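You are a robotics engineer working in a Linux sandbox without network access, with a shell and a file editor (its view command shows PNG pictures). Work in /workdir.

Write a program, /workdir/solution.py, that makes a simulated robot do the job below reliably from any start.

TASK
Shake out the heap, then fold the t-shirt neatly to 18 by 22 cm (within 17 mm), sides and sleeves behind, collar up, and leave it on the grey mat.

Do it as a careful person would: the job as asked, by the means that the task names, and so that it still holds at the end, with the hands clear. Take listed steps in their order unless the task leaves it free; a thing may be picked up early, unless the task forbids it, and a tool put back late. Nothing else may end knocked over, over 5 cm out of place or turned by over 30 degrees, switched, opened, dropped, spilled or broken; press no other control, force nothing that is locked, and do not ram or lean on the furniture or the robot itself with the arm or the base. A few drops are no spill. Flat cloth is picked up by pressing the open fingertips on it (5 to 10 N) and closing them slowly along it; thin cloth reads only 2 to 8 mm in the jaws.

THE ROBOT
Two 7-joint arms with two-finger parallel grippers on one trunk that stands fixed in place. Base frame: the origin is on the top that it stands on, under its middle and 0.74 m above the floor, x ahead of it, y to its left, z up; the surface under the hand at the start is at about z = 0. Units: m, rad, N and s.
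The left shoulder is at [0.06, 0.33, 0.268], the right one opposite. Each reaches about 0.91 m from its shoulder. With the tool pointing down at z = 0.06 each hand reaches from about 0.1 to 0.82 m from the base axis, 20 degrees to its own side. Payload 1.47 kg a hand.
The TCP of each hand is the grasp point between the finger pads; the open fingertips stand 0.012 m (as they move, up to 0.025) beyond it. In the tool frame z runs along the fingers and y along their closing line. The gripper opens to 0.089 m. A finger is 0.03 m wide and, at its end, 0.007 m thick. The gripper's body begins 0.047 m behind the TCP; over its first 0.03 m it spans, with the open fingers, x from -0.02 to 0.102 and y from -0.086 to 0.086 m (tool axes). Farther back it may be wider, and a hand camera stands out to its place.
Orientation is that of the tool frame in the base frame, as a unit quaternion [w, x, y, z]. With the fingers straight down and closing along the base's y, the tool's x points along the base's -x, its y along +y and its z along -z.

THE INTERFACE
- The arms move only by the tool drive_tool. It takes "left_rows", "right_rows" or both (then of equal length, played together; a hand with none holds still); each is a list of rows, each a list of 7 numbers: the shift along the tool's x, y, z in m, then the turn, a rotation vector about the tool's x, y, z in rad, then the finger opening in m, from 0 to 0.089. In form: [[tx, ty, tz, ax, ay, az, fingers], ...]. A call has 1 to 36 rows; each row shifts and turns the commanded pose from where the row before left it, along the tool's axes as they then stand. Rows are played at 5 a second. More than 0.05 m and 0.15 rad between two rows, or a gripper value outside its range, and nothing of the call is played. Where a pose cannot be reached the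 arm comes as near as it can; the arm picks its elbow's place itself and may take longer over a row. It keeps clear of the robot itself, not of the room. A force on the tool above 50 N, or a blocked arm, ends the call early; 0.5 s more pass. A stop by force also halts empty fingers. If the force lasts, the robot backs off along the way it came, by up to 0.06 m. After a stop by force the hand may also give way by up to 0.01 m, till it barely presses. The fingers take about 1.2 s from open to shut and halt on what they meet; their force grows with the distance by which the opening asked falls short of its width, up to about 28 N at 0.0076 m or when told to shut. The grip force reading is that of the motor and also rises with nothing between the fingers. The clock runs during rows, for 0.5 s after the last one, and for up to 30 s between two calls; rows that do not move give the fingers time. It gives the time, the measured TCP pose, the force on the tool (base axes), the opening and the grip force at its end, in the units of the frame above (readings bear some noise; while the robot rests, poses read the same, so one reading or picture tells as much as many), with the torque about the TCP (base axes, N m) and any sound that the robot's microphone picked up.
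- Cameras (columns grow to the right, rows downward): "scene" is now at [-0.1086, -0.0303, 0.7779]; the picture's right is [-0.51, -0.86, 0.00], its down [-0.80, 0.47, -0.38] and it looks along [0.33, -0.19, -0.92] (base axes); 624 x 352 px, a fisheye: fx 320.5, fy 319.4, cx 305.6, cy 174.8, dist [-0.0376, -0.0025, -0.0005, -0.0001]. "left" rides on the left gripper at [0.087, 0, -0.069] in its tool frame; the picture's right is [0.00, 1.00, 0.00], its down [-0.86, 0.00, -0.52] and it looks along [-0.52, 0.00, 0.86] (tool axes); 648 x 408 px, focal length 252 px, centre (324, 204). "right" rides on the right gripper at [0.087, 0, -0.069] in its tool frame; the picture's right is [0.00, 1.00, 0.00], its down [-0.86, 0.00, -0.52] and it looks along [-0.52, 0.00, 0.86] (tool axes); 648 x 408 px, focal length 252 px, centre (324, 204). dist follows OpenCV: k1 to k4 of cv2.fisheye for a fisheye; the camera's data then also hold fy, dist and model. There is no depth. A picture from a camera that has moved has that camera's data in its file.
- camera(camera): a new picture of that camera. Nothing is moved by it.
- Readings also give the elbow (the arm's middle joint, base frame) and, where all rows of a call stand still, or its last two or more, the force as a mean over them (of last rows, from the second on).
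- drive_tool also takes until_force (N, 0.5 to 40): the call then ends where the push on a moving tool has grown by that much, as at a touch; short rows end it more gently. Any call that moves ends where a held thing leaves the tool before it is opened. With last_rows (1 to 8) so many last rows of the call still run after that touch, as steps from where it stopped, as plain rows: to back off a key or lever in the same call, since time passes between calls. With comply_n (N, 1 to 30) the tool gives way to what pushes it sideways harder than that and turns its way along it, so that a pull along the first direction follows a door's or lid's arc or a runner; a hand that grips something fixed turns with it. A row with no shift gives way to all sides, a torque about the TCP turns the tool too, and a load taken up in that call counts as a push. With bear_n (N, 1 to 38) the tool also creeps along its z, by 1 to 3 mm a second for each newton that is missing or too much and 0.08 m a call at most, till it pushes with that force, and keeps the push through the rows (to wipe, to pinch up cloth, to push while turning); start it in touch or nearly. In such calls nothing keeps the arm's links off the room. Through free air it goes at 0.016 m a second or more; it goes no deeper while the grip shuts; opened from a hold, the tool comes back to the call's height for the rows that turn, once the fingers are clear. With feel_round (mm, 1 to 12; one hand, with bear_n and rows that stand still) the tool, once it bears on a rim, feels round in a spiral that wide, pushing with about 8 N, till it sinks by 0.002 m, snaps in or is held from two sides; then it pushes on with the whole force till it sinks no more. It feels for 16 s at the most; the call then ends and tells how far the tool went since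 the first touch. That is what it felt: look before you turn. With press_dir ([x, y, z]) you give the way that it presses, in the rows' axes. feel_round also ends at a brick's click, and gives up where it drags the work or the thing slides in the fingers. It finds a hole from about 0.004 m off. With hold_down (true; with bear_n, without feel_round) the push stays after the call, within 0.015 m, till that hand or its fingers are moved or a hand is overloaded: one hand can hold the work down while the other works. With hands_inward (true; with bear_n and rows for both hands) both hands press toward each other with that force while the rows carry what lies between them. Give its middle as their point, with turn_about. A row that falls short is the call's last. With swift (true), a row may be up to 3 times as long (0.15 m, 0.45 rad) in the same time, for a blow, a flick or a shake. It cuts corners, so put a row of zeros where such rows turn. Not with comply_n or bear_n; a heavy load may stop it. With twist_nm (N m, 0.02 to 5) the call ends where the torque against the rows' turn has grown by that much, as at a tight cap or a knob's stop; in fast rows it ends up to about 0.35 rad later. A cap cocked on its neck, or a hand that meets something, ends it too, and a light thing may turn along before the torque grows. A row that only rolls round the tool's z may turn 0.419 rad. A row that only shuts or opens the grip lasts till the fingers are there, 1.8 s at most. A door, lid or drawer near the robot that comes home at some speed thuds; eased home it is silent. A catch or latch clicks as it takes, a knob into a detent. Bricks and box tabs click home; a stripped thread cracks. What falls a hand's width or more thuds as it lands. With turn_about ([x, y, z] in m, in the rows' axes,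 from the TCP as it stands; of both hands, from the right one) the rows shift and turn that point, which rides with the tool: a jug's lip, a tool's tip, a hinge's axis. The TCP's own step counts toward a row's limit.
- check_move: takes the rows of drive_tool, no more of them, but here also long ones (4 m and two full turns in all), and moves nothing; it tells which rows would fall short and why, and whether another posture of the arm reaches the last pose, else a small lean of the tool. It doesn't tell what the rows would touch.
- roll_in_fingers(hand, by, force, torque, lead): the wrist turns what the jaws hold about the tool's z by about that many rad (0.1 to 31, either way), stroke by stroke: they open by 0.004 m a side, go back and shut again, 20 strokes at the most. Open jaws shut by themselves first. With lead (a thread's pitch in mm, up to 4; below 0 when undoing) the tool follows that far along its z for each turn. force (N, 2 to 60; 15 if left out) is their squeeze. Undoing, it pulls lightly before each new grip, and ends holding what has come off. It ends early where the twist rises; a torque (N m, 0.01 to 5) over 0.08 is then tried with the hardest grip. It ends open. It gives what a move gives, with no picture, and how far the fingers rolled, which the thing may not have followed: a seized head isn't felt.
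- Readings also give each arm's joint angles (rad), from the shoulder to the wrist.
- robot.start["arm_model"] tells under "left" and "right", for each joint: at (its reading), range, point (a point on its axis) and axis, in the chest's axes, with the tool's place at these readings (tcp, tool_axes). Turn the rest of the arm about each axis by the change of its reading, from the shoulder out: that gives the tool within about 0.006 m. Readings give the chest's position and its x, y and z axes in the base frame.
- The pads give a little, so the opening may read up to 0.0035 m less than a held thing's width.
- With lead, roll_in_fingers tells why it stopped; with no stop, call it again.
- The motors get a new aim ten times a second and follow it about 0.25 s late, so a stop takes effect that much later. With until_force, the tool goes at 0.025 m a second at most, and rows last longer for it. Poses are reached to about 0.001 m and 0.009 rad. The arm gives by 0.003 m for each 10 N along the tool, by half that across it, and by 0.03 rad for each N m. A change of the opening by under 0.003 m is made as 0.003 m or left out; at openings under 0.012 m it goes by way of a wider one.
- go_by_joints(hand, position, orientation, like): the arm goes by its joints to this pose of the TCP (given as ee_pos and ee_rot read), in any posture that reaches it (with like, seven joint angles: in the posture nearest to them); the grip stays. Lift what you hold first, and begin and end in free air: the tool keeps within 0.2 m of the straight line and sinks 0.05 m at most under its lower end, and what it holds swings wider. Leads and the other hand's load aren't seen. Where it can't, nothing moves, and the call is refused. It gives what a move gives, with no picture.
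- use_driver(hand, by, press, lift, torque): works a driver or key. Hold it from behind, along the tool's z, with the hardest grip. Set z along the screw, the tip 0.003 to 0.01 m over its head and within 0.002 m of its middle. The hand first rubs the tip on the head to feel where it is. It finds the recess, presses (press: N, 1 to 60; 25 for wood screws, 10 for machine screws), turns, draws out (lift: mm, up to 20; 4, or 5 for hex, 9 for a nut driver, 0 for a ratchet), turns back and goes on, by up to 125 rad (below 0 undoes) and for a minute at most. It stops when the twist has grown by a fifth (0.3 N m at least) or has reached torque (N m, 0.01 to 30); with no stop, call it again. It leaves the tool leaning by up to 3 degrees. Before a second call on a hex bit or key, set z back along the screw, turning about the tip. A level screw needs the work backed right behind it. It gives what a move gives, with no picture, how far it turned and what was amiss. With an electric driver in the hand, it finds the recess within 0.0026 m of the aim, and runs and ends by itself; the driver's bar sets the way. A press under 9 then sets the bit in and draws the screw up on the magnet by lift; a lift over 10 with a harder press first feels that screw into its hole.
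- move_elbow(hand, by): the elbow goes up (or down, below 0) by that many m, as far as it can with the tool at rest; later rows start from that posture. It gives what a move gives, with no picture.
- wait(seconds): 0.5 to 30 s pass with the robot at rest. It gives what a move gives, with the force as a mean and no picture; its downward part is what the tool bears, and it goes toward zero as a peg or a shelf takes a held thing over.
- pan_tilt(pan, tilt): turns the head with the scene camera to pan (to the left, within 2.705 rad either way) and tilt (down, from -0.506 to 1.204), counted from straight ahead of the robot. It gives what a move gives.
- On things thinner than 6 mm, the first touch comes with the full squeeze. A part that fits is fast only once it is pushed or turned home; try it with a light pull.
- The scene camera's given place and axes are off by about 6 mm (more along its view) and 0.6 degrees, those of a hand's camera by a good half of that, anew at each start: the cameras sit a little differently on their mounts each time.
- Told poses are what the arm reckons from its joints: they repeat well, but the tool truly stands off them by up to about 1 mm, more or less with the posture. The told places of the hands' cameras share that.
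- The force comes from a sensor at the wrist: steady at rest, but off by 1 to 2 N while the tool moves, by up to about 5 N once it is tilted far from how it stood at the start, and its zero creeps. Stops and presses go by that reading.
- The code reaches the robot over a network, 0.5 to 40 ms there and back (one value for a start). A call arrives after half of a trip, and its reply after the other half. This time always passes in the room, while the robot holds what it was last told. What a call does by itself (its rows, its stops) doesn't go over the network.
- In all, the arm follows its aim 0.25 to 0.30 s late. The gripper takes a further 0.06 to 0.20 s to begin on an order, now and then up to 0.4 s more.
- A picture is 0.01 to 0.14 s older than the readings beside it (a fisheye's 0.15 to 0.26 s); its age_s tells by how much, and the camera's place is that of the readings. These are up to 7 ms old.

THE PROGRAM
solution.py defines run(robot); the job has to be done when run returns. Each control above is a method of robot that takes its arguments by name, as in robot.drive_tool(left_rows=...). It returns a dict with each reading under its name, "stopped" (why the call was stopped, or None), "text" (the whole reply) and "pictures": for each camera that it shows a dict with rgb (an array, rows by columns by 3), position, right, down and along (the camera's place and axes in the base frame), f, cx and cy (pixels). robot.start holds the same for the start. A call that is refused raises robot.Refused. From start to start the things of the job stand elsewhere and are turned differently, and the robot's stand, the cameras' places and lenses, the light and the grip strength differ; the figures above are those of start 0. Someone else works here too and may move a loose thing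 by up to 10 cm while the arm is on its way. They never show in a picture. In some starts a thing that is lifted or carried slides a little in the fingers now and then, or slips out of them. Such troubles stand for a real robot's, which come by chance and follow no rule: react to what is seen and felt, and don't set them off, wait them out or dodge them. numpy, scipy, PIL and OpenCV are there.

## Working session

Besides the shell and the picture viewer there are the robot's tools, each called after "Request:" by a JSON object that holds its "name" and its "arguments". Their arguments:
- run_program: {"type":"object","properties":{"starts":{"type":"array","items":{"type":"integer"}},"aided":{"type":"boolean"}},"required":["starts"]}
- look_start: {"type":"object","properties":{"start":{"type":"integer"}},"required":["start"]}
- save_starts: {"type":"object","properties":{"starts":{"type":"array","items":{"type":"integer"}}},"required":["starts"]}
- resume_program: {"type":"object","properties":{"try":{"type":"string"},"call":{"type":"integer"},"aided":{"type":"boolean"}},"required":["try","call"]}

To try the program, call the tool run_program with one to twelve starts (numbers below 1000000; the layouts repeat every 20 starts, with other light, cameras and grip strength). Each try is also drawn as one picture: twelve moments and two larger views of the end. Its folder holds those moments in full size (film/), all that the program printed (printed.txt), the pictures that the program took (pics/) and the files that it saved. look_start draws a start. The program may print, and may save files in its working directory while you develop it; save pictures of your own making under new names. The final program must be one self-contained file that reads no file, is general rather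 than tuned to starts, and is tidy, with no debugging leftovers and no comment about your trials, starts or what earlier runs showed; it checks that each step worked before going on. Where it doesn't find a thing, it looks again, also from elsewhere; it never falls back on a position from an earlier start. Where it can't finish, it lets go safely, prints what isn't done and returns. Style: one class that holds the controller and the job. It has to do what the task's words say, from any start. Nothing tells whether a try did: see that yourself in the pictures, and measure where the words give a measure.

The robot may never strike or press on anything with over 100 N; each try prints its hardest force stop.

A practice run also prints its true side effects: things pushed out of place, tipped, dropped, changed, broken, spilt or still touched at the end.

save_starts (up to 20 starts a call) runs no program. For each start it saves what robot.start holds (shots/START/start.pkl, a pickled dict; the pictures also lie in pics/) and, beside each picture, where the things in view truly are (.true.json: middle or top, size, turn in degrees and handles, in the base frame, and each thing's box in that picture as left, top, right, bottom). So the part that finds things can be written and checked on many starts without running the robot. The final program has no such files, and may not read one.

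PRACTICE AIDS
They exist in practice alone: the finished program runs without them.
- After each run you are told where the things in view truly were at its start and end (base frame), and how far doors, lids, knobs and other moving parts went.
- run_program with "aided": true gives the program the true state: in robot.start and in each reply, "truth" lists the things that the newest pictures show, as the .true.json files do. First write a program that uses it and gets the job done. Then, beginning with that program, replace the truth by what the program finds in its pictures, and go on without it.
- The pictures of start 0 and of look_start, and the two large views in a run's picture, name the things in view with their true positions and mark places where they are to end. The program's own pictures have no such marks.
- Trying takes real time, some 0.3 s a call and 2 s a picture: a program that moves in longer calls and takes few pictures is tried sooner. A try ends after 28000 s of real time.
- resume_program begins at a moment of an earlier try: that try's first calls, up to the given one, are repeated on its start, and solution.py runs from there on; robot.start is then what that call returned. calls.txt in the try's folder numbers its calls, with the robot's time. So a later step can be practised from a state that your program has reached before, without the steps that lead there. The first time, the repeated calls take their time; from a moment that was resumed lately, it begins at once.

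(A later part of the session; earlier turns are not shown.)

View /workdir/pics/s.png

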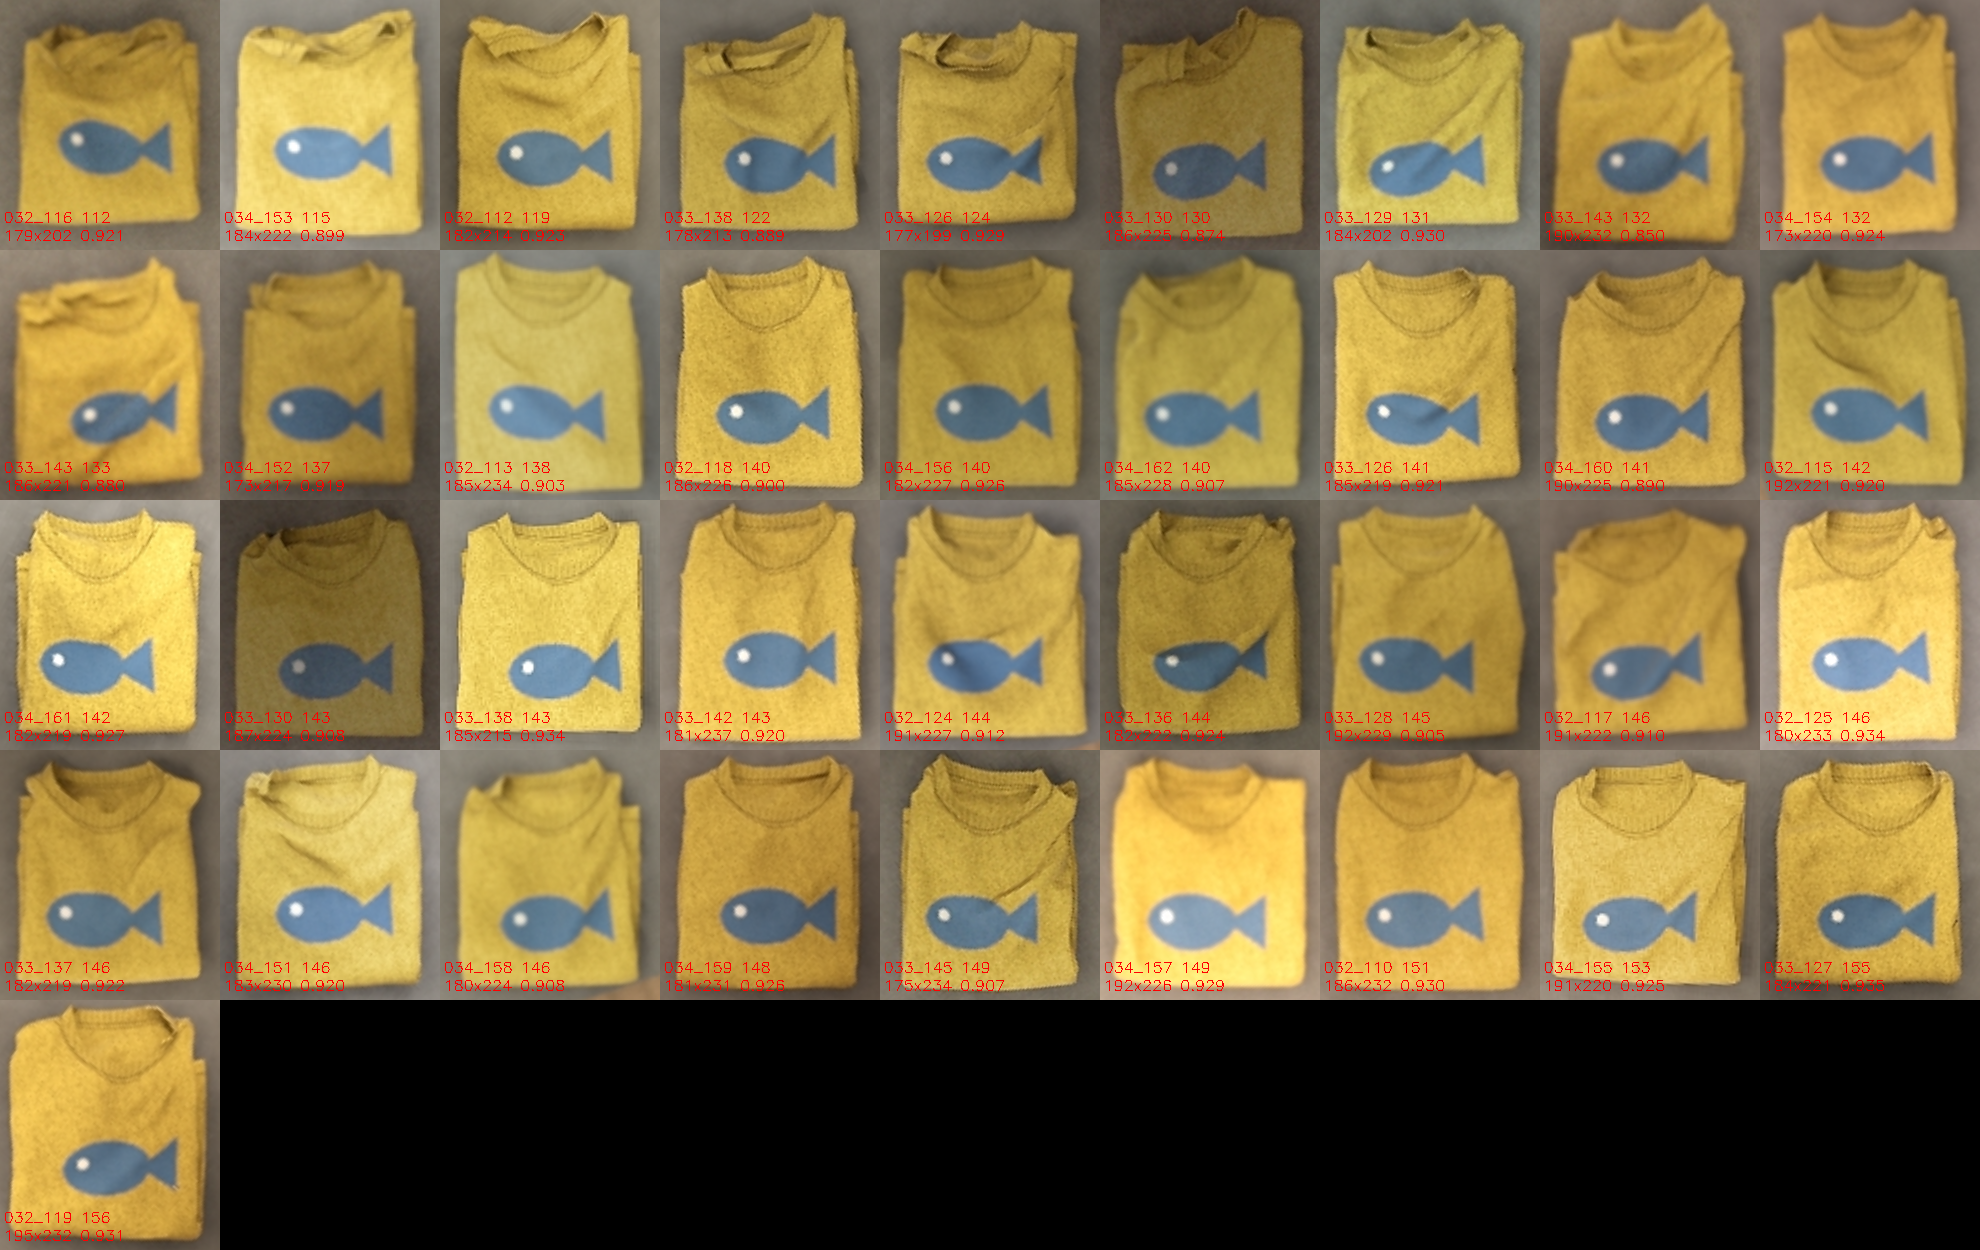

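Request:
{"name": "run_program", "arguments": {"starts": [155], "aided": true}}

```text
start 155: the program ran to its end; ended at 114 s after 52 calls; force stops 0; side effects: none; picture: runs/037_start155/film.png
truly, at the start (base frame, m): grey mat top [0.131, 0.053, 0.0], turned 45.0 degrees; yellow t-shirt middle [0.416, 0.545, 0.032], its own corners (two of the hem, then the upper outer ends) [[0.353, 0.496, 0.001], [0.409, 0.543, 0.001], [0.511, 0.487, 0.001], [0.329, 0.578, 0.001]], the middle of its top edge [0.499, 0.57, 0.005], 20% lying open
truly, at the end (base frame, m): grey mat top [0.131, 0.053, 0.0], turned 45.0 degrees; yellow t-shirt middle [0.416, 0.545, 0.032], its own corners (two of the hem, then the upper outer ends) [[0.353, 0.496, 0.001], [0.409, 0.543, 0.001], [0.511, 0.487, 0.001], [0.329, 0.578, 0.001]], the middle of its top edge [0.499, 0.57, 0.005], 20% lying open
hover t27.9 [0.262 0.397 0.121] el [-0.053  0.226  0.523] q [-0.63 -0.71  0.34  2.92  0.24  1.07  1.16] wall 0.315
[-0.008 -0.006]
down t30.3 [0.27  0.396 0.034] el [-0.009  0.3    0.556] q [-0.35 -0.43  0.08  3.12  0.07  0.45  1.35] wall 0.293
up t31.3 [0.263 0.398 0.121] el [-0.072  0.275  0.529] q [-0.37 -0.68  0.06  2.92  0.04  1.03  1.33] wall 0.267
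hover t44.2 [0.262 0.395 0.119] el [-0.052  0.227  0.524] q [-0.63 -0.7   0.34  2.92  0.24  1.06  1.17] wall 0.315
[-0.008 -0.008]
down t46.4 [0.27  0.393 0.034] el [-0.008  0.306  0.557] q [-0.31 -0.42  0.03  3.12  0.04  0.45  1.36] wall 0.290
up t47.4 [0.263 0.397 0.121] el [-0.077  0.28   0.528] q [-0.34 -0.69  0.02  2.93  0.02  1.03  1.35] wall 0.260
hover t60.1 [0.262 0.395 0.121] el [-0.055  0.233  0.525] q [-0.6  -0.7   0.3   2.92  0.22  1.06  1.19] wall 0.309
[-0.012 -0.004]
down t62.5 [0.269 0.399 0.034] el [-0.009  0.305  0.556] q [-0.33 -0.43  0.02  3.12  0.02  0.45  1.35] wall 0.290
up t63.5 [0.262 0.396 0.119] el [-0.076  0.281  0.528] q [-0.34 -0.69  0.03  2.93  0.02  1.03  1.36] wall 0.260
hover t76.4 [0.263 0.397 0.12 ] el [-0.052  0.228  0.524] q [-0.63 -0.7   0.33  2.91  0.24  1.06  1.16] wall 0.315
[-0.016 -0.008]
down t78.9 [0.27  0.396 0.034] el [-0.008  0.306  0.557] q [-0.32 -0.42  0.03  3.12  0.03  0.45  1.36] wall 0.290
up t79.8 [0.262 0.397 0.12 ] el [-0.077  0.28   0.528] q [-0.34 -0.69  0.02  2.93  0.02  1.03  1.35] wall 0.260
hover t94.0 [0.263 0.395 0.12 ] el [-0.052  0.227  0.524] q [-0.63 -0.7   0.34  2.92  0.24  1.06  1.17] wall 0.315
[-0.024 -0.01 ]
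down t96.5 [0.27  0.397 0.035] el [-0.008  0.305  0.557] q [-0.33 -0.42  0.03  3.11  0.04  0.46  1.34] wall 0.291
up t97.7 [0.262 0.397 0.119] el [-0.078  0.282  0.527] q [-0.33 -0.69  0.01  2.93  0.01  1.03  1.36] wall 0.258
hover t110.5 [0.263 0.397 0.12 ] el [-0.051  0.227  0.524] q [-0.63 -0.7   0.34  2.91  0.24  1.06  1.16] wall 0.316
[-0.03 -0.03]
down t113.0 [0.275 0.376 0.034] el [-0.009  0.306  0.557] q [-0.27 -0.42  0.09  3.12  0.08  0.45  1.43] wall 0.289
up t114.2 [0.262 0.397 0.12 ] el [-0.075  0.28   0.529] q [-0.35 -0.68  0.03  2.93  0.02  1.03  1.34] wall 0.262
t107.0 r121 p3 travel 0.0716 0.0180 t114.2 r129 p3 end
```

```bash
cd /workdir && cat dev/col.py && cat src/d_fold.py
```

```text
# col.py RUN.. : every finished package: reach from the print to the collar's end
import sys;A=sys.argv[1:];sys.argv=sys.argv[:1]
exec(open('dev/lk.py').read().split("if __name__")[0])
R=[]
for r in sum([sorted(glob.glob(f'runs/{a}_*')) for a in A],[]):
    F=sorted(f for f in glob.glob(r+'/pics/*.png') if '/000_' not in f);P=[]
    if os.path.exists(r+'/log.txt'):
        for l in open(r+'/log.txt'):
            w=l.split()
            if len(w)<5:continue
            if w[3]=='look':n=int(w[2][1:])
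            if w[3]=='final':P.append(F[n-1])
    else:P=[F[-1]]
    for f in P:
        p=load(f);s=find_shirt(from_above(p,.089,.017))
        (cx,cy),wh,an=cv2.minAreaRect(np.float32(s.edge));w,l=sorted(wh);h=np.radians(an)+(np.pi/2 if wh[0]<wh[1] else 0)
        if (s.print.mean(0)-[cx,cy])@unit(h)>0:h+=np.pi
        fr=np.array([cx,cy,h]);c=local(fr,s.print).mean(0)
        d=[edge_from(s,fr,(a,c[1]),[0,1])[1]-c[1] for a in(-.07,-.045,-.02,0,.02,.045,.07)]
        g=np.stack(np.meshgrid(np.arange(-.11,.11,.001),np.arange(.125,-.125,-.001)),-1);q=place(fr,g)
        im=cv2.remap(p['rgb'],project(p,np.dstack([q,q[...,0]*0+.017])),None,1)[...,::-1].copy();key=min(d[2:5])
        cv2.putText(im,r[5:].replace('start','')+' %.0f'%(1e3*key),(3,222),0,.5,(0,0,255),1);cv2.putText(im,'%.0fx%.0f %.3f'%(1e3*w,1e3*l,s.area/w/l),(3,240),0,.5,(0,0,255),1)
        R.append((key,im,r[5:],np.round(np.array(d)*1e3),round(c[0],3)))
R.sort(key=lambda r:r[0]);ims=[r[1] for r in R]
for r in R:print(*r[2:])
while len(ims)%9:ims.append(ims[0]*0)
cv2.imwrite('pics/s.png',np.vstack([np.hstack(ims[j:j+9]) for j in range(0,len(ims),9)]))
    # ------------------------------------------------------------ folding

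    def fold_margin(self, frames, fold):
        """The clearance for a fold of a shirt at these frames; for the last fold also its margin on the mat."""
        margin = self.grip_margin([place_poses(frames, path) for path in usual_paths(fold)])
        if fold == HALF:
            margin = np.minimum(margin, inside(self.mat, place(frames, PACKAGE)).min(-1) - 0.012)
        return margin

    def prospect(self, frames, folds):
        """How good these frames are for the folds still to be made: best for all of them, else for the next one."""
        margins = [self.fold_margin(frames, fold) for fold in FOLDS if fold not in folds]
        ground = self.ground(place(frames, outline(folds))).min(-1) + 0.02
        every = overall(*margins, ground)
        first = np.minimum(np.max(margins[:-1] or margins, 0), ground)
        return np.where(every > 0.003, every, np.minimum(first, 0.02) + 0.1 * every - 0.02)

    def carry(self, paths, onward, step=0.03):
        """Pinches the cloth at the first poses of the paths, takes it through the others and lets it go."""
        plan, margin = self.best_grip(paths)
        self.note('carry', {hand: path[[0, -1]] for hand, path in plan.items()}, margin)
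        if margin < -0.012:
            return False
        shifts = self.pinch({hand: path[0] for hand, path in plan.items()})
        self.snap('pinched', *plan)
        self.move({hand: path[1:] + np.r_[shifts[hand], 0, 0, 0, 0] for hand, path in plan.items()}, step)
        self.check_held(plan)
        self.snap('carried', *plan)
        try:
            self.release(plan, onward)
        except Setback:
            self.let_go()
        return True

    def fold_side(self, side):
        """Folds one side with its sleeve onto the back."""
        shirt, frame = self.shirt, self.frame
        line = side_edge(shirt, frame, -side) + side * (WIDTH - RIM / 2) if self.folds else side * WIDTH / 2
        cells = local(frame, shirt.cells)
        sleeve = cells[cells[:, 1] > 0.2]
        cuff = sleeve[side * sleeve[:, 0] > (side * sleeve[:, 0]).max() - 0.018].mean(0)
        hem = edge_from(shirt, frame, (0, hem_edge(shirt, frame) + 0.03), [side, 0]) - [side * 0.008, 0]
        self.note('side', side, line, cuff, hem)
        paths = side_paths(side, line, [cuff, hem], 9)
        return self.carry([place_poses(frame, path) for path in paths], turned(frame, [[-side, 0]])[0])

    def fold_in_half(self):
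        """Folds the shoulders over onto the hem."""
        shirt, frame = self.shirt, self.frame
        points = [shoulder_corner(shirt, frame, side) for side in (RIGHT, LEFT)]
        self.note('half', np.array(points), hem_edge(shirt, frame))
        paths = half_paths(points, hem_edge(shirt, frame), 13)
        return self.carry([place_poses(frame, path) for path in paths], -unit(frame[2]), step=0.048)

    def drag(self):
        """Pulls the partly folded shirt by one of its edges to where the next folds can be made."""
        shirt, frame = self.shirt, self.frame
        corners = [side * (0.068 if side in self.folds else 0.135) for side in (RIGHT, LEFT)]
        edges = [([(across, 0.1) for across in corners], [0, -1]), ([(across, 0.33) for across in corners], [0, 1])]
        edges += [([(0, 0.05), (0, 0.36)], [side, 0]) for side in self.folds]
        options = []
        for starts, outward in edges:
            points = [edge_from(shirt, frame, start, outward) - 0.005 * np.array(outward) for start in starts]
            direction = heading(turned(frame, [outward])[0])
            length, veer, turn = self.random.uniform([0.02, -1, -1], [0.2, 1, 1], (900 if outward[0] else 300, 3)).T
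            veer, turn = (0.6 * veer, turn) if outward[0] else (0.3 * veer, 0.4 * turn)
            part = np.array([0, 0.1, 0.55, 1])[:, None, None]
            middles = framed(frame, (0, 0.21), 0) + part * length[:, None] * np.c_[unit(direction + veer), 3.5 * turn]
            frames = framed(np.swapaxes(middles, 0, 1), (0, -0.21), 0)
            poses = place_poses(frames, [[*point, TOUCH, heading(np.array(outward)), 0, 0] for point in points])
            poses[:, 1:, :, 2] += 0.004
            worth = self.prospect(frames[:, -1], self.folds) - 0.03 * length - 0.001 * (abs(veer) + abs(turn))
            worth += insisting(self.grip_margin([poses[:, :, 0], poses[:, :, 1]]) + 0.005)
            best = np.argmax(worth)
            options.append((worth[best], frames[best, -1], [poses[best, :, 0], poses[best, :, 1]]))
        self.note('drags', [(round(option[0], 3), option[1]) for option in options])
        worth, goal, paths = max(options, key=lambda option: option[0])
        if worth < -0.036 or not self.carry(paths, (0, 0), step=0.015):
            return False
        self.frame = goal
        return True

    def fold_on(self):
        """Makes the next fold, or room for it, and tells whether it could."""
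        sides = [side for side in (RIGHT, LEFT) if side not in self.folds]
        margins = {fold: self.fold_margin(self.frame, fold) for fold in sides or [HALF]}
        fold = max(margins, key=margins.get)
        self.note('margins', {fold: round(float(self.fold_margin(self.frame, fold)), 3) for fold in FOLDS})
        if margins[fold] > 0.012 * self.setbacks - 0.01 and (self.fold_side(fold) if sides else self.fold_in_half()):
            self.folds.append(fold)
        elif not (self.folds and self.drag()):
            return False
        self.expected = place(self.frame, [[0, CREASE - LENGTH / 2 if HALF in self.folds else 0.21]])[0]
        return True

    def faults(self, shirt):
        """What keeps the folded shirt from being as asked."""
        sides = np.sort(cv2.minAreaRect(np.float32(shirt.edge))[1])
        width, length = sides - RIM
        self.note('final', *sides, shirt.area / sides.prod(), len(shirt.print), inside(self.mat, shirt.edge).min())
        self.snap('final')
        checks = {f"it measures {100 * width:.1f} by {100 * length:.1f} cm":
                  max(abs(width - WIDTH), abs(length - LENGTH)) < TOLERANCE - 0.004,
                  "its layers lie askew": shirt.area > 0.89 * sides.prod(),
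                  "its front isn't up": len(shirt.print) > 200,
                  "it isn't wholly on the mat": inside(self.mat, shirt.edge).min() > 0}
        return [fault for fault, passed in checks.items() if not passed]

    # ------------------------------------------------------------ the job

    def set_room(self, mat, table, room):
        """Takes note of the surroundings, and of how far each elbow may swing back for each bearing of its hand."""
        self.mat, self.table, self.room = mat, table, room
        back, out = np.arange(0.01, 0.145, 0.01)[:, None, None], unit(BEARINGS)
        for hand in HANDS:
            self.elbow_room[hand] = 0.01 * (elbow_margin(room, SHOULDER[hand] - back * out, out) > 0.03).sum(0)

    def get_ready(self):
        """Brings the arms to rest and maps the table."""
        for hand in sorted(HANDS, key=lambda hand: -norm(self.position(hand)[:2] - REST["left"][:2] * [1, 0])):
            self.straighten(hand)
        views = self.survey()
        boxes = map_table(views)
        if not boxes:
            raise Setback("the mat and the table's edges aren't seen")
        self.set_room(*boxes)
        for view in views:
            view.seen &= inside(self.table, GRID) > 0
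        heap = max(filter(None, map(find_shirt, views)), key=lambda shirt: shirt.area, default=None)
        self.expected = heap and heap.middle
        view = self.look_down(MIDDLE, height=0.0)
        self.note_clutter(view, find_shirt(view))
        self.note('map', self.mat, self.table, self.room, self.expected)

    def in_a_row(self, name):
        """How often the shirt has just been hung in this way."""
        return len(list(itertools.takewhile(name.__eq__, reversed(self.hangs))))

    def lies_flat(self, shirt, frame):
        """Whether an open shirt lies smooth, with its collar and sleeves spread."""
        collars, sleeves = np.transpose([spread(shirt, frame, side) for side in (RIGHT, LEFT)])
        self.note('spread', collars, sleeves, top_edge(shirt, frame, 0) - hem_edge(shirt, frame))
        reach = max(0.228 - 0.006 * self.hangs.count("shoulders"), 0.2)
        return misfit(shirt, frame, pattern()) < 0.0065 and collars.min() > 0.008 and sleeves.min() > reach

    def spread_out(self, shirt):
        """Starts to fold a shirt that lies open and face down, and else shakes it out once more."""
        face_up = len(shirt.print) > 60
        frame, part = locate(shirt, face_up)
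        face_up |= part == "hem"    # the yoke is then folded over and may hide the print
        self.frame = frame
        if part == "all" and not face_up and self.setbacks < 3 and self.lies_flat(shirt, frame) and self.fold_on():
            return
        lay = None
        if self.setbacks < 2 and (len(self.hangs) < 10 or "tip" in self.hangs[-10:]):
            if part and not face_up and self.in_a_row("shoulders") < 3:
                lay = self.by_shoulders(shirt, frame)
            if self.in_a_row("diagonal" if part else "ends") < (2 if shirt.area > 0.075 else 1):
                lay = lay or self.by_ends(shirt, frame, face_up)
        lay = lay or self.by_tip(shirt, frame, face_up)
        if not lay:
            raise Setback("the hands can't get at the shirt")
        self.shake_out(lay)

    def next_step(self, shirt):
        """Goes on folding a shirt that lies as its folds so far should have left it, and else spreads it out."""
        if self.folds and HALF not in self.folds and self.setbacks < 3:
            self.frame, error = fit_pattern(shirt, pattern(self.folds), self.frame[2] + np.arange(-0.5, 0.6, 0.1))
            self.note('refit', self.frame, error, [side_edge(shirt, self.frame, side) for side in self.folds])
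            if error < 0.006 and self.fold_on():
                return
        if self.folds:
            self.folds, self.hangs, self.laid = [], [], None
        self.spread_out(shirt)

    def run(self):
        """Looks and acts in turn until the shirt is seen to lie folded as asked."""
        for rounds_left in range(ROUNDS, 0, -1):
            try:
                if self.table is None:
                    self.get_ready()
                shirt = self.look()
                if HALF in self.folds:
                    faults = "; ".join(self.faults(shirt))
                    if not faults or rounds_left < ROUNDS_TO_REFOLD:
                        self.travel({})
                        print(f"Not done: the shirt is folded, but {faults}." if faults else "Done.")
                        return
                    print("Folding anew:", faults)
                self.next_step(shirt)
                self.setbacks = 0
            except Setback as setback:
                print("Setback:", setback)
                self.note('setback', setback)
                self.setbacks += 1
                if self.setbacks == MOST_SETBACKS:
                    break
                self.let_go()
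        self.let_go()
        print("Not done: the shirt isn't folded as asked.")


def run(robot):
    ShirtFolder(robot).run()
```

```bash
cd /workdir && cat src/a_geometry.py src/b_vision.py
```

```text
"""Shake out a heaped t-shirt, fold it to a neat rectangle and leave it on the grey mat.

The shirt is lifted, shaken and laid down, by a corner, then by its two farthest ends, then by its shoulders,
until it lies flat and face down.  Both sides are folded onto its back and the shoulders onto the hem, which
brings the front and the collar on top.  After every step the shirt is looked at, and its state decides the next.

A pose of a hand is [x, y, z, yaw, lean_x, lean_y]: yaw is the heading of the hand's camera side and
lean the direction and angle by which the fingers point away from straight down.  A frame is
[x, y, heading]; a frame of the shirt has its origin in the middle of the hem and heads to the collar.
"""
import contextlib
import itertools
from types import SimpleNamespace

import cv2
import numpy as np
from scipy import ndimage, optimize
from scipy.spatial.transform import Rotation

# The robot.
HANDS = ("left", "right")
SHOULDER = {"left": np.array([0.06, 0.33]), "right": np.array([0.06, -0.33])}
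MIRROR = {"left": 1, "right": -1}
SHOULDER_HEIGHT, UPPER_ARM, FOREARM, ELBOW_RADIUS = 0.268, 0.298, 0.351, 0.125
# The parts of the robot that stand on the table, as x, y and radius.
POSTS = np.array([[0.06, 0.33, 0.07], [0.06, -0.33, 0.07], [0.0, 0.0, 0.06], [0.045, 0.0, 0.035]])
REST = {"left": np.array([0.47, 0.35, 0.3, 0, 0, 0]), "right": np.array([0.47, -0.35, 0.3, 0, 0, 0])}
MIDDLE = np.array([0.38, 0.02])    # where both hands work best
PLAIN_POSTURE = [0.0, 0.0, 0.0, 1.4, 0.0, 1.4, 0.0]
WRIST_RANGE = 2.75
NEAREST = 0.22    # a low hand nearer than this to its shoulder folds the elbow to its stop
WIDE, SPAN, AJAR = 0.089, 0.035, 0.018    # finger openings for looking, pinching and letting go
TOUCH, HOVER = 0.028, 0.12    # tool heights with shut fingertips on the top, and above the cloth
PRESS = 6    # newtons on the cloth while the fingers close
COMFORT = 0.04    # a clearance beyond which more is no better

# When to give up.
ROUNDS, ROUNDS_TO_REFOLD = 60, 12    # how often to look and act at most, and how many of these a new folding needs
MOST_SETBACKS = 10    # in a row

# The shirt: the size asked for, and half of its outline from the hem to the collar, open and folded in.
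WIDTH, LENGTH, TOLERANCE = 0.18, 0.22, 0.017
HALF_COLLAR = [[0.062, 0.421], [0.052, 0.437], [0.04, 0.425], [0, 0.422]]
HALF_OPEN = np.array([[0, 0], [0.158, 0], [0.158, 0.125], [0.158, 0.255], [0.2, 0.245], [0.246, 0.324],
                      [0.137, 0.394], *HALF_COLLAR])
HALF_FOLDED = np.array([[0, 0], *([WIDTH / 2, along] for along in (0, 0.135, 0.27, 0.41)), *HALF_COLLAR])
CREASE = 0.195    # from the hem to the last fold; the collar's half is the longer one and covers the other
RIM = 0.004    # by this much the rounded folds make the folded shirt look larger than it is
RIGHT, LEFT, HALF = FOLDS = (1, -1, 0)    # the two side folds, by the sign of their side, and the last fold

# The grid on which the table is seen from above.
CELL, GRID_CORNER = 0.002, np.array([-0.4, -1.0])
GRID = np.stack(np.mgrid[0:700, 0:1000], -1) * CELL + GRID_CORNER


def unit(angle):
    return np.stack([np.cos(angle), np.sin(angle)], -1)


def heading(vector):
    return np.arctan2(vector[..., 1], vector[..., 0])


def norm(vector):
    return np.sqrt((vector * vector).sum(-1))


def wrap(angle):
    return (angle + np.pi) % (2 * np.pi) - np.pi


def turned(frame, vectors):
    """Vectors (across, along) of one or many frames, in base axes."""
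    along = unit(np.asarray(frame)[..., 2, None])
    vectors = np.asarray(vectors, float)
    return vectors[..., :1] * along[..., ::-1] * [1, -1] + vectors[..., 1:] * along


def place(frame, points):
    """Points (across, along) of one or many frames, in the base frame."""
    return np.asarray(frame)[..., None, :2] + turned(frame, points)


def local(frame, points):
    """Points of the base frame as (across, along) of a frame."""
    return (points - frame[:2]) @ unit(np.array([frame[2] - np.pi / 2, frame[2]])).T


def place_poses(frame, poses):
    """Hand poses given in one or many frames, in the base frame."""
    poses = np.asarray(poses, float)
    yaw = poses[:, 3] + np.asarray(frame)[..., 2, None] - np.pi / 2
    return np.concatenate([place(frame, poses[:, :2]), np.stack([poses[:, 2] + 0 * yaw, yaw], -1),
                           turned(frame, poses[:, 4:])], -1)


def inside(box, points):
    """How far points lie inside a box (frame, low corner, high corner); below zero outside."""
    at = local(box.frame, points)
    return np.minimum(at - box.low, box.high - at).min(-1)


def sample(field, points):
    """The values of a field on the grid at these points."""
    cells = np.moveaxis((np.asarray(points) - GRID_CORNER) / CELL, -1, 0)
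    return ndimage.map_coordinates(field, cells.reshape(2, -1), order=1, mode="nearest").reshape(cells.shape[1:])


def distance_from(mask):
    """For each cell of the grid, how far it is from a mask."""
    return np.minimum(cv2.distanceTransform((~mask).astype(np.uint8), cv2.DIST_L2, 5) * CELL, 1.0)


def patch(*rows):
    """Points (across, along) spread over a patch that is given as rows of along and half of its width there."""
    alongs, widths = np.transpose(rows)
    return np.array([[part * np.interp(along, alongs, widths), along]
                     for along in np.linspace(alongs[0], alongs[-1], 7) for part in np.linspace(-1, 1, 7)])


def outline(folds=()):
    """The corners of the shirt's outline after these side folds."""
    right, left = (HALF_FOLDED if side in folds else HALF_OPEN for side in (RIGHT, LEFT))
    return np.vstack([right, left[-2:0:-1] * [-1, 1]])


def pattern(folds=(), sleeve=0):
    """Evenly spaced points of that outline, each with its outward normal; of the sleeves only that on one side."""
    corners, rows = outline(folds), []
    for a, b in zip(corners, np.roll(corners, -1, 0)):
        count = round(norm(b - a) / 0.005)
        rows += [[*(a + (b - a) * (i + 0.5) / count), *unit(heading(b - a) - np.pi / 2)] for i in range(count)]
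    rows = np.array(rows)
    return rows[(abs(rows[:, 0]) < 0.1) | (abs(rows[:, 1] - 0.303) > 0.076) | (sleeve * rows[:, 0] > 0)]


# The parts by which a half open shirt is known, and the corners of the folded one.
YOKE = pattern()[pattern()[:, 1] > 0.3]
YOKES_WITH_SLEEVE = [rows[(rows[:, 1] > 0.27) & (side * rows[:, 0] > -0.13)]
                     for side in (RIGHT, LEFT) for rows in [pattern((), side)]]
HEM = pattern()[pattern()[:, 1] < 0.17]
PACKAGE = np.array([[side * WIDTH / 2, CREASE - back] for side, back in ((-1, LENGTH), (1, LENGTH), (1, 0), (-1, 0))])


# ---------------------------------------------------------------- the arms

def arm_shape(radius, height, lean):
    """For a tool at that distance from its shoulder: how far the wrist is from the shoulder and
    how far the elbow stands out toward the tool."""
    out = radius - 0.25 * np.sin(lean) - 0.076 * np.cos(lean)
    up = height + 0.25 * np.cos(lean) - 0.076 * np.sin(lean) - SHOULDER_HEIGHT
    stretch = np.hypot(out, up) + 1e-9
    cosine = (UPPER_ARM ** 2 + stretch ** 2 - FOREARM ** 2) / (2 * UPPER_ARM * stretch)
    return stretch, UPPER_ARM * np.cos(np.arctan2(up, out) + np.arccos(np.clip(cosine, -1, 1)))


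def lean_limits():
    """By radius, height and room behind the shoulder in cm: the least outward lean that keeps the arm from
    stretching out, and the most that keeps its elbow within that room."""
    radius, height, lean = np.mgrid[0:1:0.01, 0:0.7:0.01, -0.55:0.85:0.01]
    stretch, elbow = arm_shape(radius, height, lean)
    least = np.where((stretch > 0.615) & (radius > 0.3), lean, -0.55).max(-1)
    most = [np.where((elbow < -room) | (stretch < 0.145), lean, 0.85).min(-1) for room in np.arange(0, 0.145, 0.01)]
    return np.stack([least] * len(most), -1), np.stack(most, -1)


LEAST_LEAN, MOST_LEAN = lean_limits()
BEARINGS = np.linspace(-np.pi, np.pi, 61)
# The sizes of the discs that cover an arm: two for the gripper, the camera, five for the forearm, the shoulder.
DISC_RADII = np.array([0.042, 0.042, 0.04, 0.055, 0.055, 0.055, 0.055, 0.06, 0.053])


def elbow_margin(room, elbow, out):
    """How far an elbow, with its housing and some drift to either side, stays from the walls."""
    aside = 0.04 * out[..., ::-1] * [1, -1]
    return np.minimum(inside(room, elbow + aside), inside(room, elbow - aside)) - ELBOW_RADIUS


def within_reach(hand, pose):
    """The pose, moved away from the shoulder where the arm could reach it only by swinging its elbow far out."""
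    offset = pose[:2] - SHOULDER[hand]
    lacking = max(NEAREST - norm(offset), 0) if pose[2] < 0.06 else 0
    return np.r_[pose[:2] + lacking * unit(heading(offset)), pose[2:]]


def leaning(lean):
    return Rotation.from_rotvec([lean[1], -lean[0], 0])


def wrist_angle(hand, pose):
    """The yaw of a pose, counted from the direction of its arm."""
    return pose[..., 3] - heading(pose[..., :2] - SHOULDER[hand])


def wrist_excess(hand, pose):
    """By how much a pose asks the wrist to turn farther than it can."""
    twist = wrist_angle(hand, pose)
    return twist - np.clip(twist, -WRIST_RANGE, WRIST_RANGE)


def unwound(hand, path, flip):
    """A path with the tool turned by flip about its own axis and its yaw counted from the arm's direction."""
    path = path.copy()
    path[..., 3] += flip
    twist = wrist_angle(hand, path)
    middle = (twist.min(-1, keepdims=True) + twist.max(-1, keepdims=True)) / 2
    path[..., 3] += wrap(middle) - middle
    return path

# ---------------------------------------------------------------- pictures

def project(picture, points):
    """The pixels at which a camera sees these points."""
    offset = np.asarray(points, np.float32) - np.float32(picture["position"])
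    x, y, z = (offset @ np.float32(picture[axis]) for axis in ("right", "down", "along"))
    if picture.get("model") == "fisheye":
        radius = np.hypot(x, y) + 1e-9
        angle = np.arctan2(radius, z)
        scale = angle * np.polyval([*picture["dist"][::-1], 1], angle ** 2) / radius
        scale = np.where(angle < 1.2, scale, 1e4)
    else:
        scale = 1 / np.maximum(z, 1e-4)
    return np.stack([picture["cx"] + picture["f"] * x * scale,
                     picture["cy"] + picture.get("fy", picture["f"]) * y * scale], -1).astype(np.float32)


def clear_of_fingers(picture, opening):
    """The pixels of a hand's picture that its own fingers don't cover."""
    camera = dict(picture, position=[0.087, 0, -0.069], right=[0, 1, 0], down=[-0.854, 0, -0.52],
                  along=[-0.52, 0, 0.854])
    clear = np.ones(picture["rgb"].shape[:2], np.uint8)
    tip = 0.029 - 0.13 * opening
    for side in (1, -1):
        corners = [[x, side * (opening / 2 + y), z] for x in (-0.018, 0.018)
                   for y, z in ((-0.006, tip), (0.012, tip), (-0.006, -0.05), (0.028, -0.035))]
        cv2.fillConvexPoly(clear, cv2.convexHull(project(camera, corners).astype(np.int32)), 0)
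    return clear


def from_above(picture, opening=None, height=0.005):
    """A picture laid onto the table's grid as yellowness, redness and lightness, and what it covers."""
    red, green, blue = np.moveaxis(np.log(cv2.GaussianBlur(np.float32(picture["rgb"]), (0, 0), 0.7) + 6), -1, 0)
    clear = np.ones(red.shape, np.uint8) if opening is None else clear_of_fingers(picture, opening)
    yellow = 2 * green - red - blue
    others = yellow[(yellow < 0.3) & (clear > 0)]
    yellow -= np.median(others) if others.size else 0
    pixels = project(picture, np.dstack([GRID, np.full(GRID.shape[:2], height)]))
    yellow, red, light, seen = (cv2.remap(np.float32(layer), pixels, None, cv2.INTER_LINEAR)
                                for layer in (yellow, red - blue, green, clear))
    return SimpleNamespace(yellow=yellow, red=red, light=light, seen=seen > 0.99)


def merged(view, earlier):
    """A view with its gaps filled from an earlier one."""
    if earlier is None:
        return view
    layers = {name: np.where(view.seen, layer, getattr(earlier, name)) for name, layer in vars(view).items()}
    return SimpleNamespace(**layers)


def opened(mask, size):
    return cv2.morphologyEx(mask.astype(np.uint8), cv2.MORPH_OPEN, np.ones((size, size), np.uint8)) > 0


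def largest_patch(mask):
    """The contour of a mask's largest patch, or None if it is small."""
    contours = cv2.findContours(mask.astype(np.uint8), cv2.RETR_EXTERNAL, cv2.CHAIN_APPROX_NONE)[0]
    contour = max(contours, key=cv2.contourArea, default=None)
    return None if contour is None or cv2.contourArea(contour) * CELL ** 2 < 0.002 else contour


def filled(contour):
    return cv2.drawContours(np.zeros(GRID.shape[:2], np.uint8), [contour], 0, 1, -1) > 0


def find_shirt(view, free=True):
    """The largest yellow patch of a view, or None; what is blue within it, and free of other things, is its print."""
    contour = largest_patch(opened((view.yellow > 0.28) & view.seen, 2))
    if contour is None:
        return None
    yellow = filled(contour)
    hull = filled(cv2.convexHull(contour))
    blue = view.red < np.median(view.red[yellow]) - 1.87 * np.median(view.yellow[yellow])
    printed = opened(hull & (yellow | free) & view.seen & blue, 3)
    contour = largest_patch(yellow | (distance_from(printed) < 0.005) & hull)
    mask, edge = filled(contour), contour[:, 0, ::-1] * CELL + GRID_CORNER
    outside = distance_from(mask) - distance_from(~mask)
    return SimpleNamespace(mask=mask, edge=edge, cells=GRID[mask], area=mask.sum() * CELL ** 2,
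                           middle=(edge.min(0) + edge.max(0)) / 2, print=GRID[printed],
                           outside=cv2.GaussianBlur(outside, (0, 0), 0.7),
                           cut=edge[sample(distance_from(~view.seen), edge) < 0.005])


def misfit(shirt, frame, part):
    """How far, on average, a part of the shirt's pattern is from the outline seen."""
    errors = [abs(sample(shirt.outside, place(frame, part[:, :2] + step * part[:, 2:])) - step)
              for step in (-0.005, 0.005)]
    return np.minimum((errors[0] + errors[1]) / 2, 0.015).mean(-1)


def refine_pattern(shirt, start, part):
    """The frame near a given one at which a part of the pattern lies best on the outline seen, and its misfit."""
    pivot = part[None, :, :2].mean(1)

    def changed(change):
        frame = start + change * [1, 1, 5]
        frame[:2] += (turned(start, pivot) - turned(frame, pivot))[0]
        return frame

    found = optimize.minimize(lambda change: misfit(shirt, changed(change), part), np.zeros(3), method="Nelder-Mead",
                              options=dict(initial_simplex=0.005 * np.eye(4, 3), xatol=3e-4, fatol=1e-5))
    return changed(found.x), found.fun


def fit_pattern(shirt, part, angles=np.arange(0, 2 * np.pi, 0.1)):
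    """The frame, at about one of these headings, at which a part of the pattern fits best, and its misfit."""
    frames = np.array([[*point, angle] for point in shirt.edge[::3] for angle in angles])
    frames[:, :2] -= turned(frames, part[None, len(part) // 2, :2])[:, 0]
    rough = misfit(shirt, frames, part[::1 + len(part) // 40])
    return min((refine_pattern(shirt, start, part) for start in frames[np.argsort(rough)[:8]]), key=lambda fit: fit[1])


def locate(shirt, face_up):
    """The frame of a shirt that lies partly open, and which part shows it: "all", "hem", "yoke" or None."""
    frame, error = fit_pattern(shirt, pattern())
    NOTE('whole', frame, error, face_up)
    if error < 0.008 and shirt.area > 0.12 or error < 0.0095 and shirt.area > 0.128:
        return frame, "all"
    frame, error = fit_pattern(shirt, HEM)
    NOTE('hem', frame, error)
    if error < 0.0045 and shirt.area > 0.085:
        return frame, "hem"
    fits = [fit_pattern(shirt, part) for part in (YOKE, *YOKES_WITH_SLEEVE)]
    frame, error = min((fits[0][0], fits[0][1] + 0.0008), *fits[1:], key=lambda fit: fit[1])
    NOTE('yoke', frame, error)
    if error < (0.006 if face_up else 0.0042) and shirt.area > (0.06 if face_up else 0.072):
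        return frame, "yoke"
    return None, None


def edge_from(shirt, frame, start, direction):
    """Where the outline is met on the way from a point of the shirt; all in the shirt's frame."""
    points = np.asarray(start) + np.arange(0, 0.35, 0.001)[:, None] * direction
    return points[np.argmax(sample(shirt.outside, place(frame, points)) > 0)]


def side_edge(shirt, frame, side):
    """How far across a side of the shirt lies."""
    reaches = [side * edge_from(shirt, frame, (0, along), [side, 0])[0] for along in np.arange(0.03, 0.39, 0.02)]
    return side * np.quantile(reaches, 0.8)


def hem_edge(shirt, frame):
    """How far along the hem lies."""
    return np.median([edge_from(shirt, frame, (across, 0.1), [0, -1])[1] for across in np.arange(-0.06, 0.07, 0.02)])


def top_edge(shirt, frame, across):
    """How far along the edge of the shoulders or the collar lies."""
    return edge_from(shirt, frame, (across, 0.33), [0, 1])[1]


def shoulder_corner(shirt, frame, side):
    """Where to pinch a shoulder after the side folds: as far out as its edge stays near the collar's level."""
    middle = (side_edge(shirt, frame, LEFT) + side_edge(shirt, frame, RIGHT)) / 2
    level = local(frame, shirt.edge)[:, 1].max() - 0.026
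    for across in middle + side * np.linspace(0.078, 0.063, 6):
        along = top_edge(shirt, frame, across)
        if along > level:
            break
    return across, along - 0.012


def spread(shirt, frame, side):
    """For one side of an open shirt: how far the collar stands out from the shoulder and the sleeve from the middle."""
    collar = max(top_edge(shirt, frame, side * across) for across in np.arange(0.02, 0.065, 0.005))
    return collar - top_edge(shirt, frame, side * 0.085), (side * local(frame, shirt.edge)[:, 0]).max()


def on_cloth(shirt, point):
    """The nearest point that lies just within the outline."""
    cells = GRID[shirt.outside < -0.002]
    return cells[norm(cells - point).argmin()]


def inward(shirt, point):
    """The direction from a point near the outline to the cloth round it."""
    return unit(heading(shirt.cells[norm(shirt.cells - point) < 0.04].mean(0) - point))


def find_tips(shirt):
    """The corners that stick out of the outline: where to pinch each, its direction and how blunt it is."""
    hull = cv2.convexHull(np.float32(shirt.edge))[:, 0]
    tips = []
    for point in hull:
        way_in = inward(shirt, point)
        blunt = (norm(shirt.cells - point) < 0.04).sum() * CELL ** 2 / (np.pi * 0.04 ** 2)
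        tips.append(SimpleNamespace(point=point + 0.012 * way_in, direction=heading(-way_in), blunt=blunt))
    kept = []
    for tip in sorted(tips, key=lambda tip: tip.blunt):
        if all(norm(tip.point - other.point) > 0.04 for other in kept):
            kept.append(tip)
    return kept


def against_mat(view):
    """Redness and lightness of a view compared with those of the mat, on which the robot stands."""
    ahead = view.seen & (view.yellow < 0.2) & (GRID[..., 0] > 0.09) & (norm(GRID) < 0.24)
    if ahead.sum() < 300:
        return None
    return view.red - np.median(view.red[ahead]), view.light - np.median(view.light[ahead])


def map_table(views):
    """Boxes of the mat, of the table and of the room that the arms may use, or None if the views don't show them."""
    red, light, yellow, seen = np.zeros((4, *GRID.shape[:2]), np.float32)
    for view in views:
        colours = against_mat(view)
        if colours:
            red[view.seen], light[view.seen] = (layer[view.seen] for layer in colours)
            yellow[view.seen], seen[view.seen] = view.yellow[view.seen], 1
    wood = opened((red > 0.23) & (light > np.maximum(0.4 - 2.4 * red, -1.0)), 2)
    wood[[0, -1]] = wood[:, [0, -1]] = False
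    grey = opened((abs(red) < 0.14) & (abs(light) < 0.4), 3)
    rim = GRID[wood & (distance_from(~wood) < 1.5 * CELL) & (yellow < 0.1)]
    angles = np.radians(np.arange(0, 90, 0.5))
    bins = np.arange(-1.5, 1.5, 0.008)
    frame = np.array([0.18, 0, max(angles, key=lambda angle: sum(
        (np.histogram(rim @ unit(angle + turn), bins)[0] ** 2).sum() for turn in (0, np.pi / 2)))])

    pieces = ndimage.label(wood)[0]
    mat = ndimage.label(grey)[0]
    mat = mat == np.argmax(np.bincount(mat[norm(GRID - frame[:2]) < 0.2], minlength=2)[1:]) + 1
    wood &= np.isin(pieces, pieces[distance_from(mat) < 0.015])

    steps = np.arange(0, 1.1, CELL)
    ends = np.zeros((3, 2, 2))
    for axis, (side, sign) in itertools.product((0, 1), enumerate((-1, 1))):
        rays = np.stack(np.meshgrid(sign * steps, np.arange(-0.55, 0.55, 0.005)), -1)
        rays = place(frame, rays[..., ::-1] if axis else rays)
        on_wood, on_mat, dark, known = (sample(np.float32(layer), rays) > 0.5
                                        for layer in (wood & (yellow < 0.2), mat, light < -0.35, seen))
        index = np.arange(len(rays))
        first, last = on_wood.argmax(1), len(steps) - 1 - on_wood[:, ::-1].argmax(1)
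        beside_mat = (first > 8) & on_mat[index, first - 8]
        outermost = on_wood.any(1)
        if not outermost.any():
            return None
        outermost &= abs(last - np.quantile(last[outermost], 0.8, method="nearest")) < 15
        beyond = outermost[:, None] & (abs(steps - steps[last, None] - 0.15) < 0.09)
        floor = dark[beyond].sum() > 0.14 * (known[beyond].sum() + 300)
        table = np.median(steps[last[outermost]]) + CELL
        rim = np.median(steps[first[beside_mat]]) if beside_mat.any() else table
        ends[:, side, axis] = sign * np.array([rim, table, table + 0.5 * floor])
    return [SimpleNamespace(frame=frame, low=low, high=high) for low, high in ends]
```

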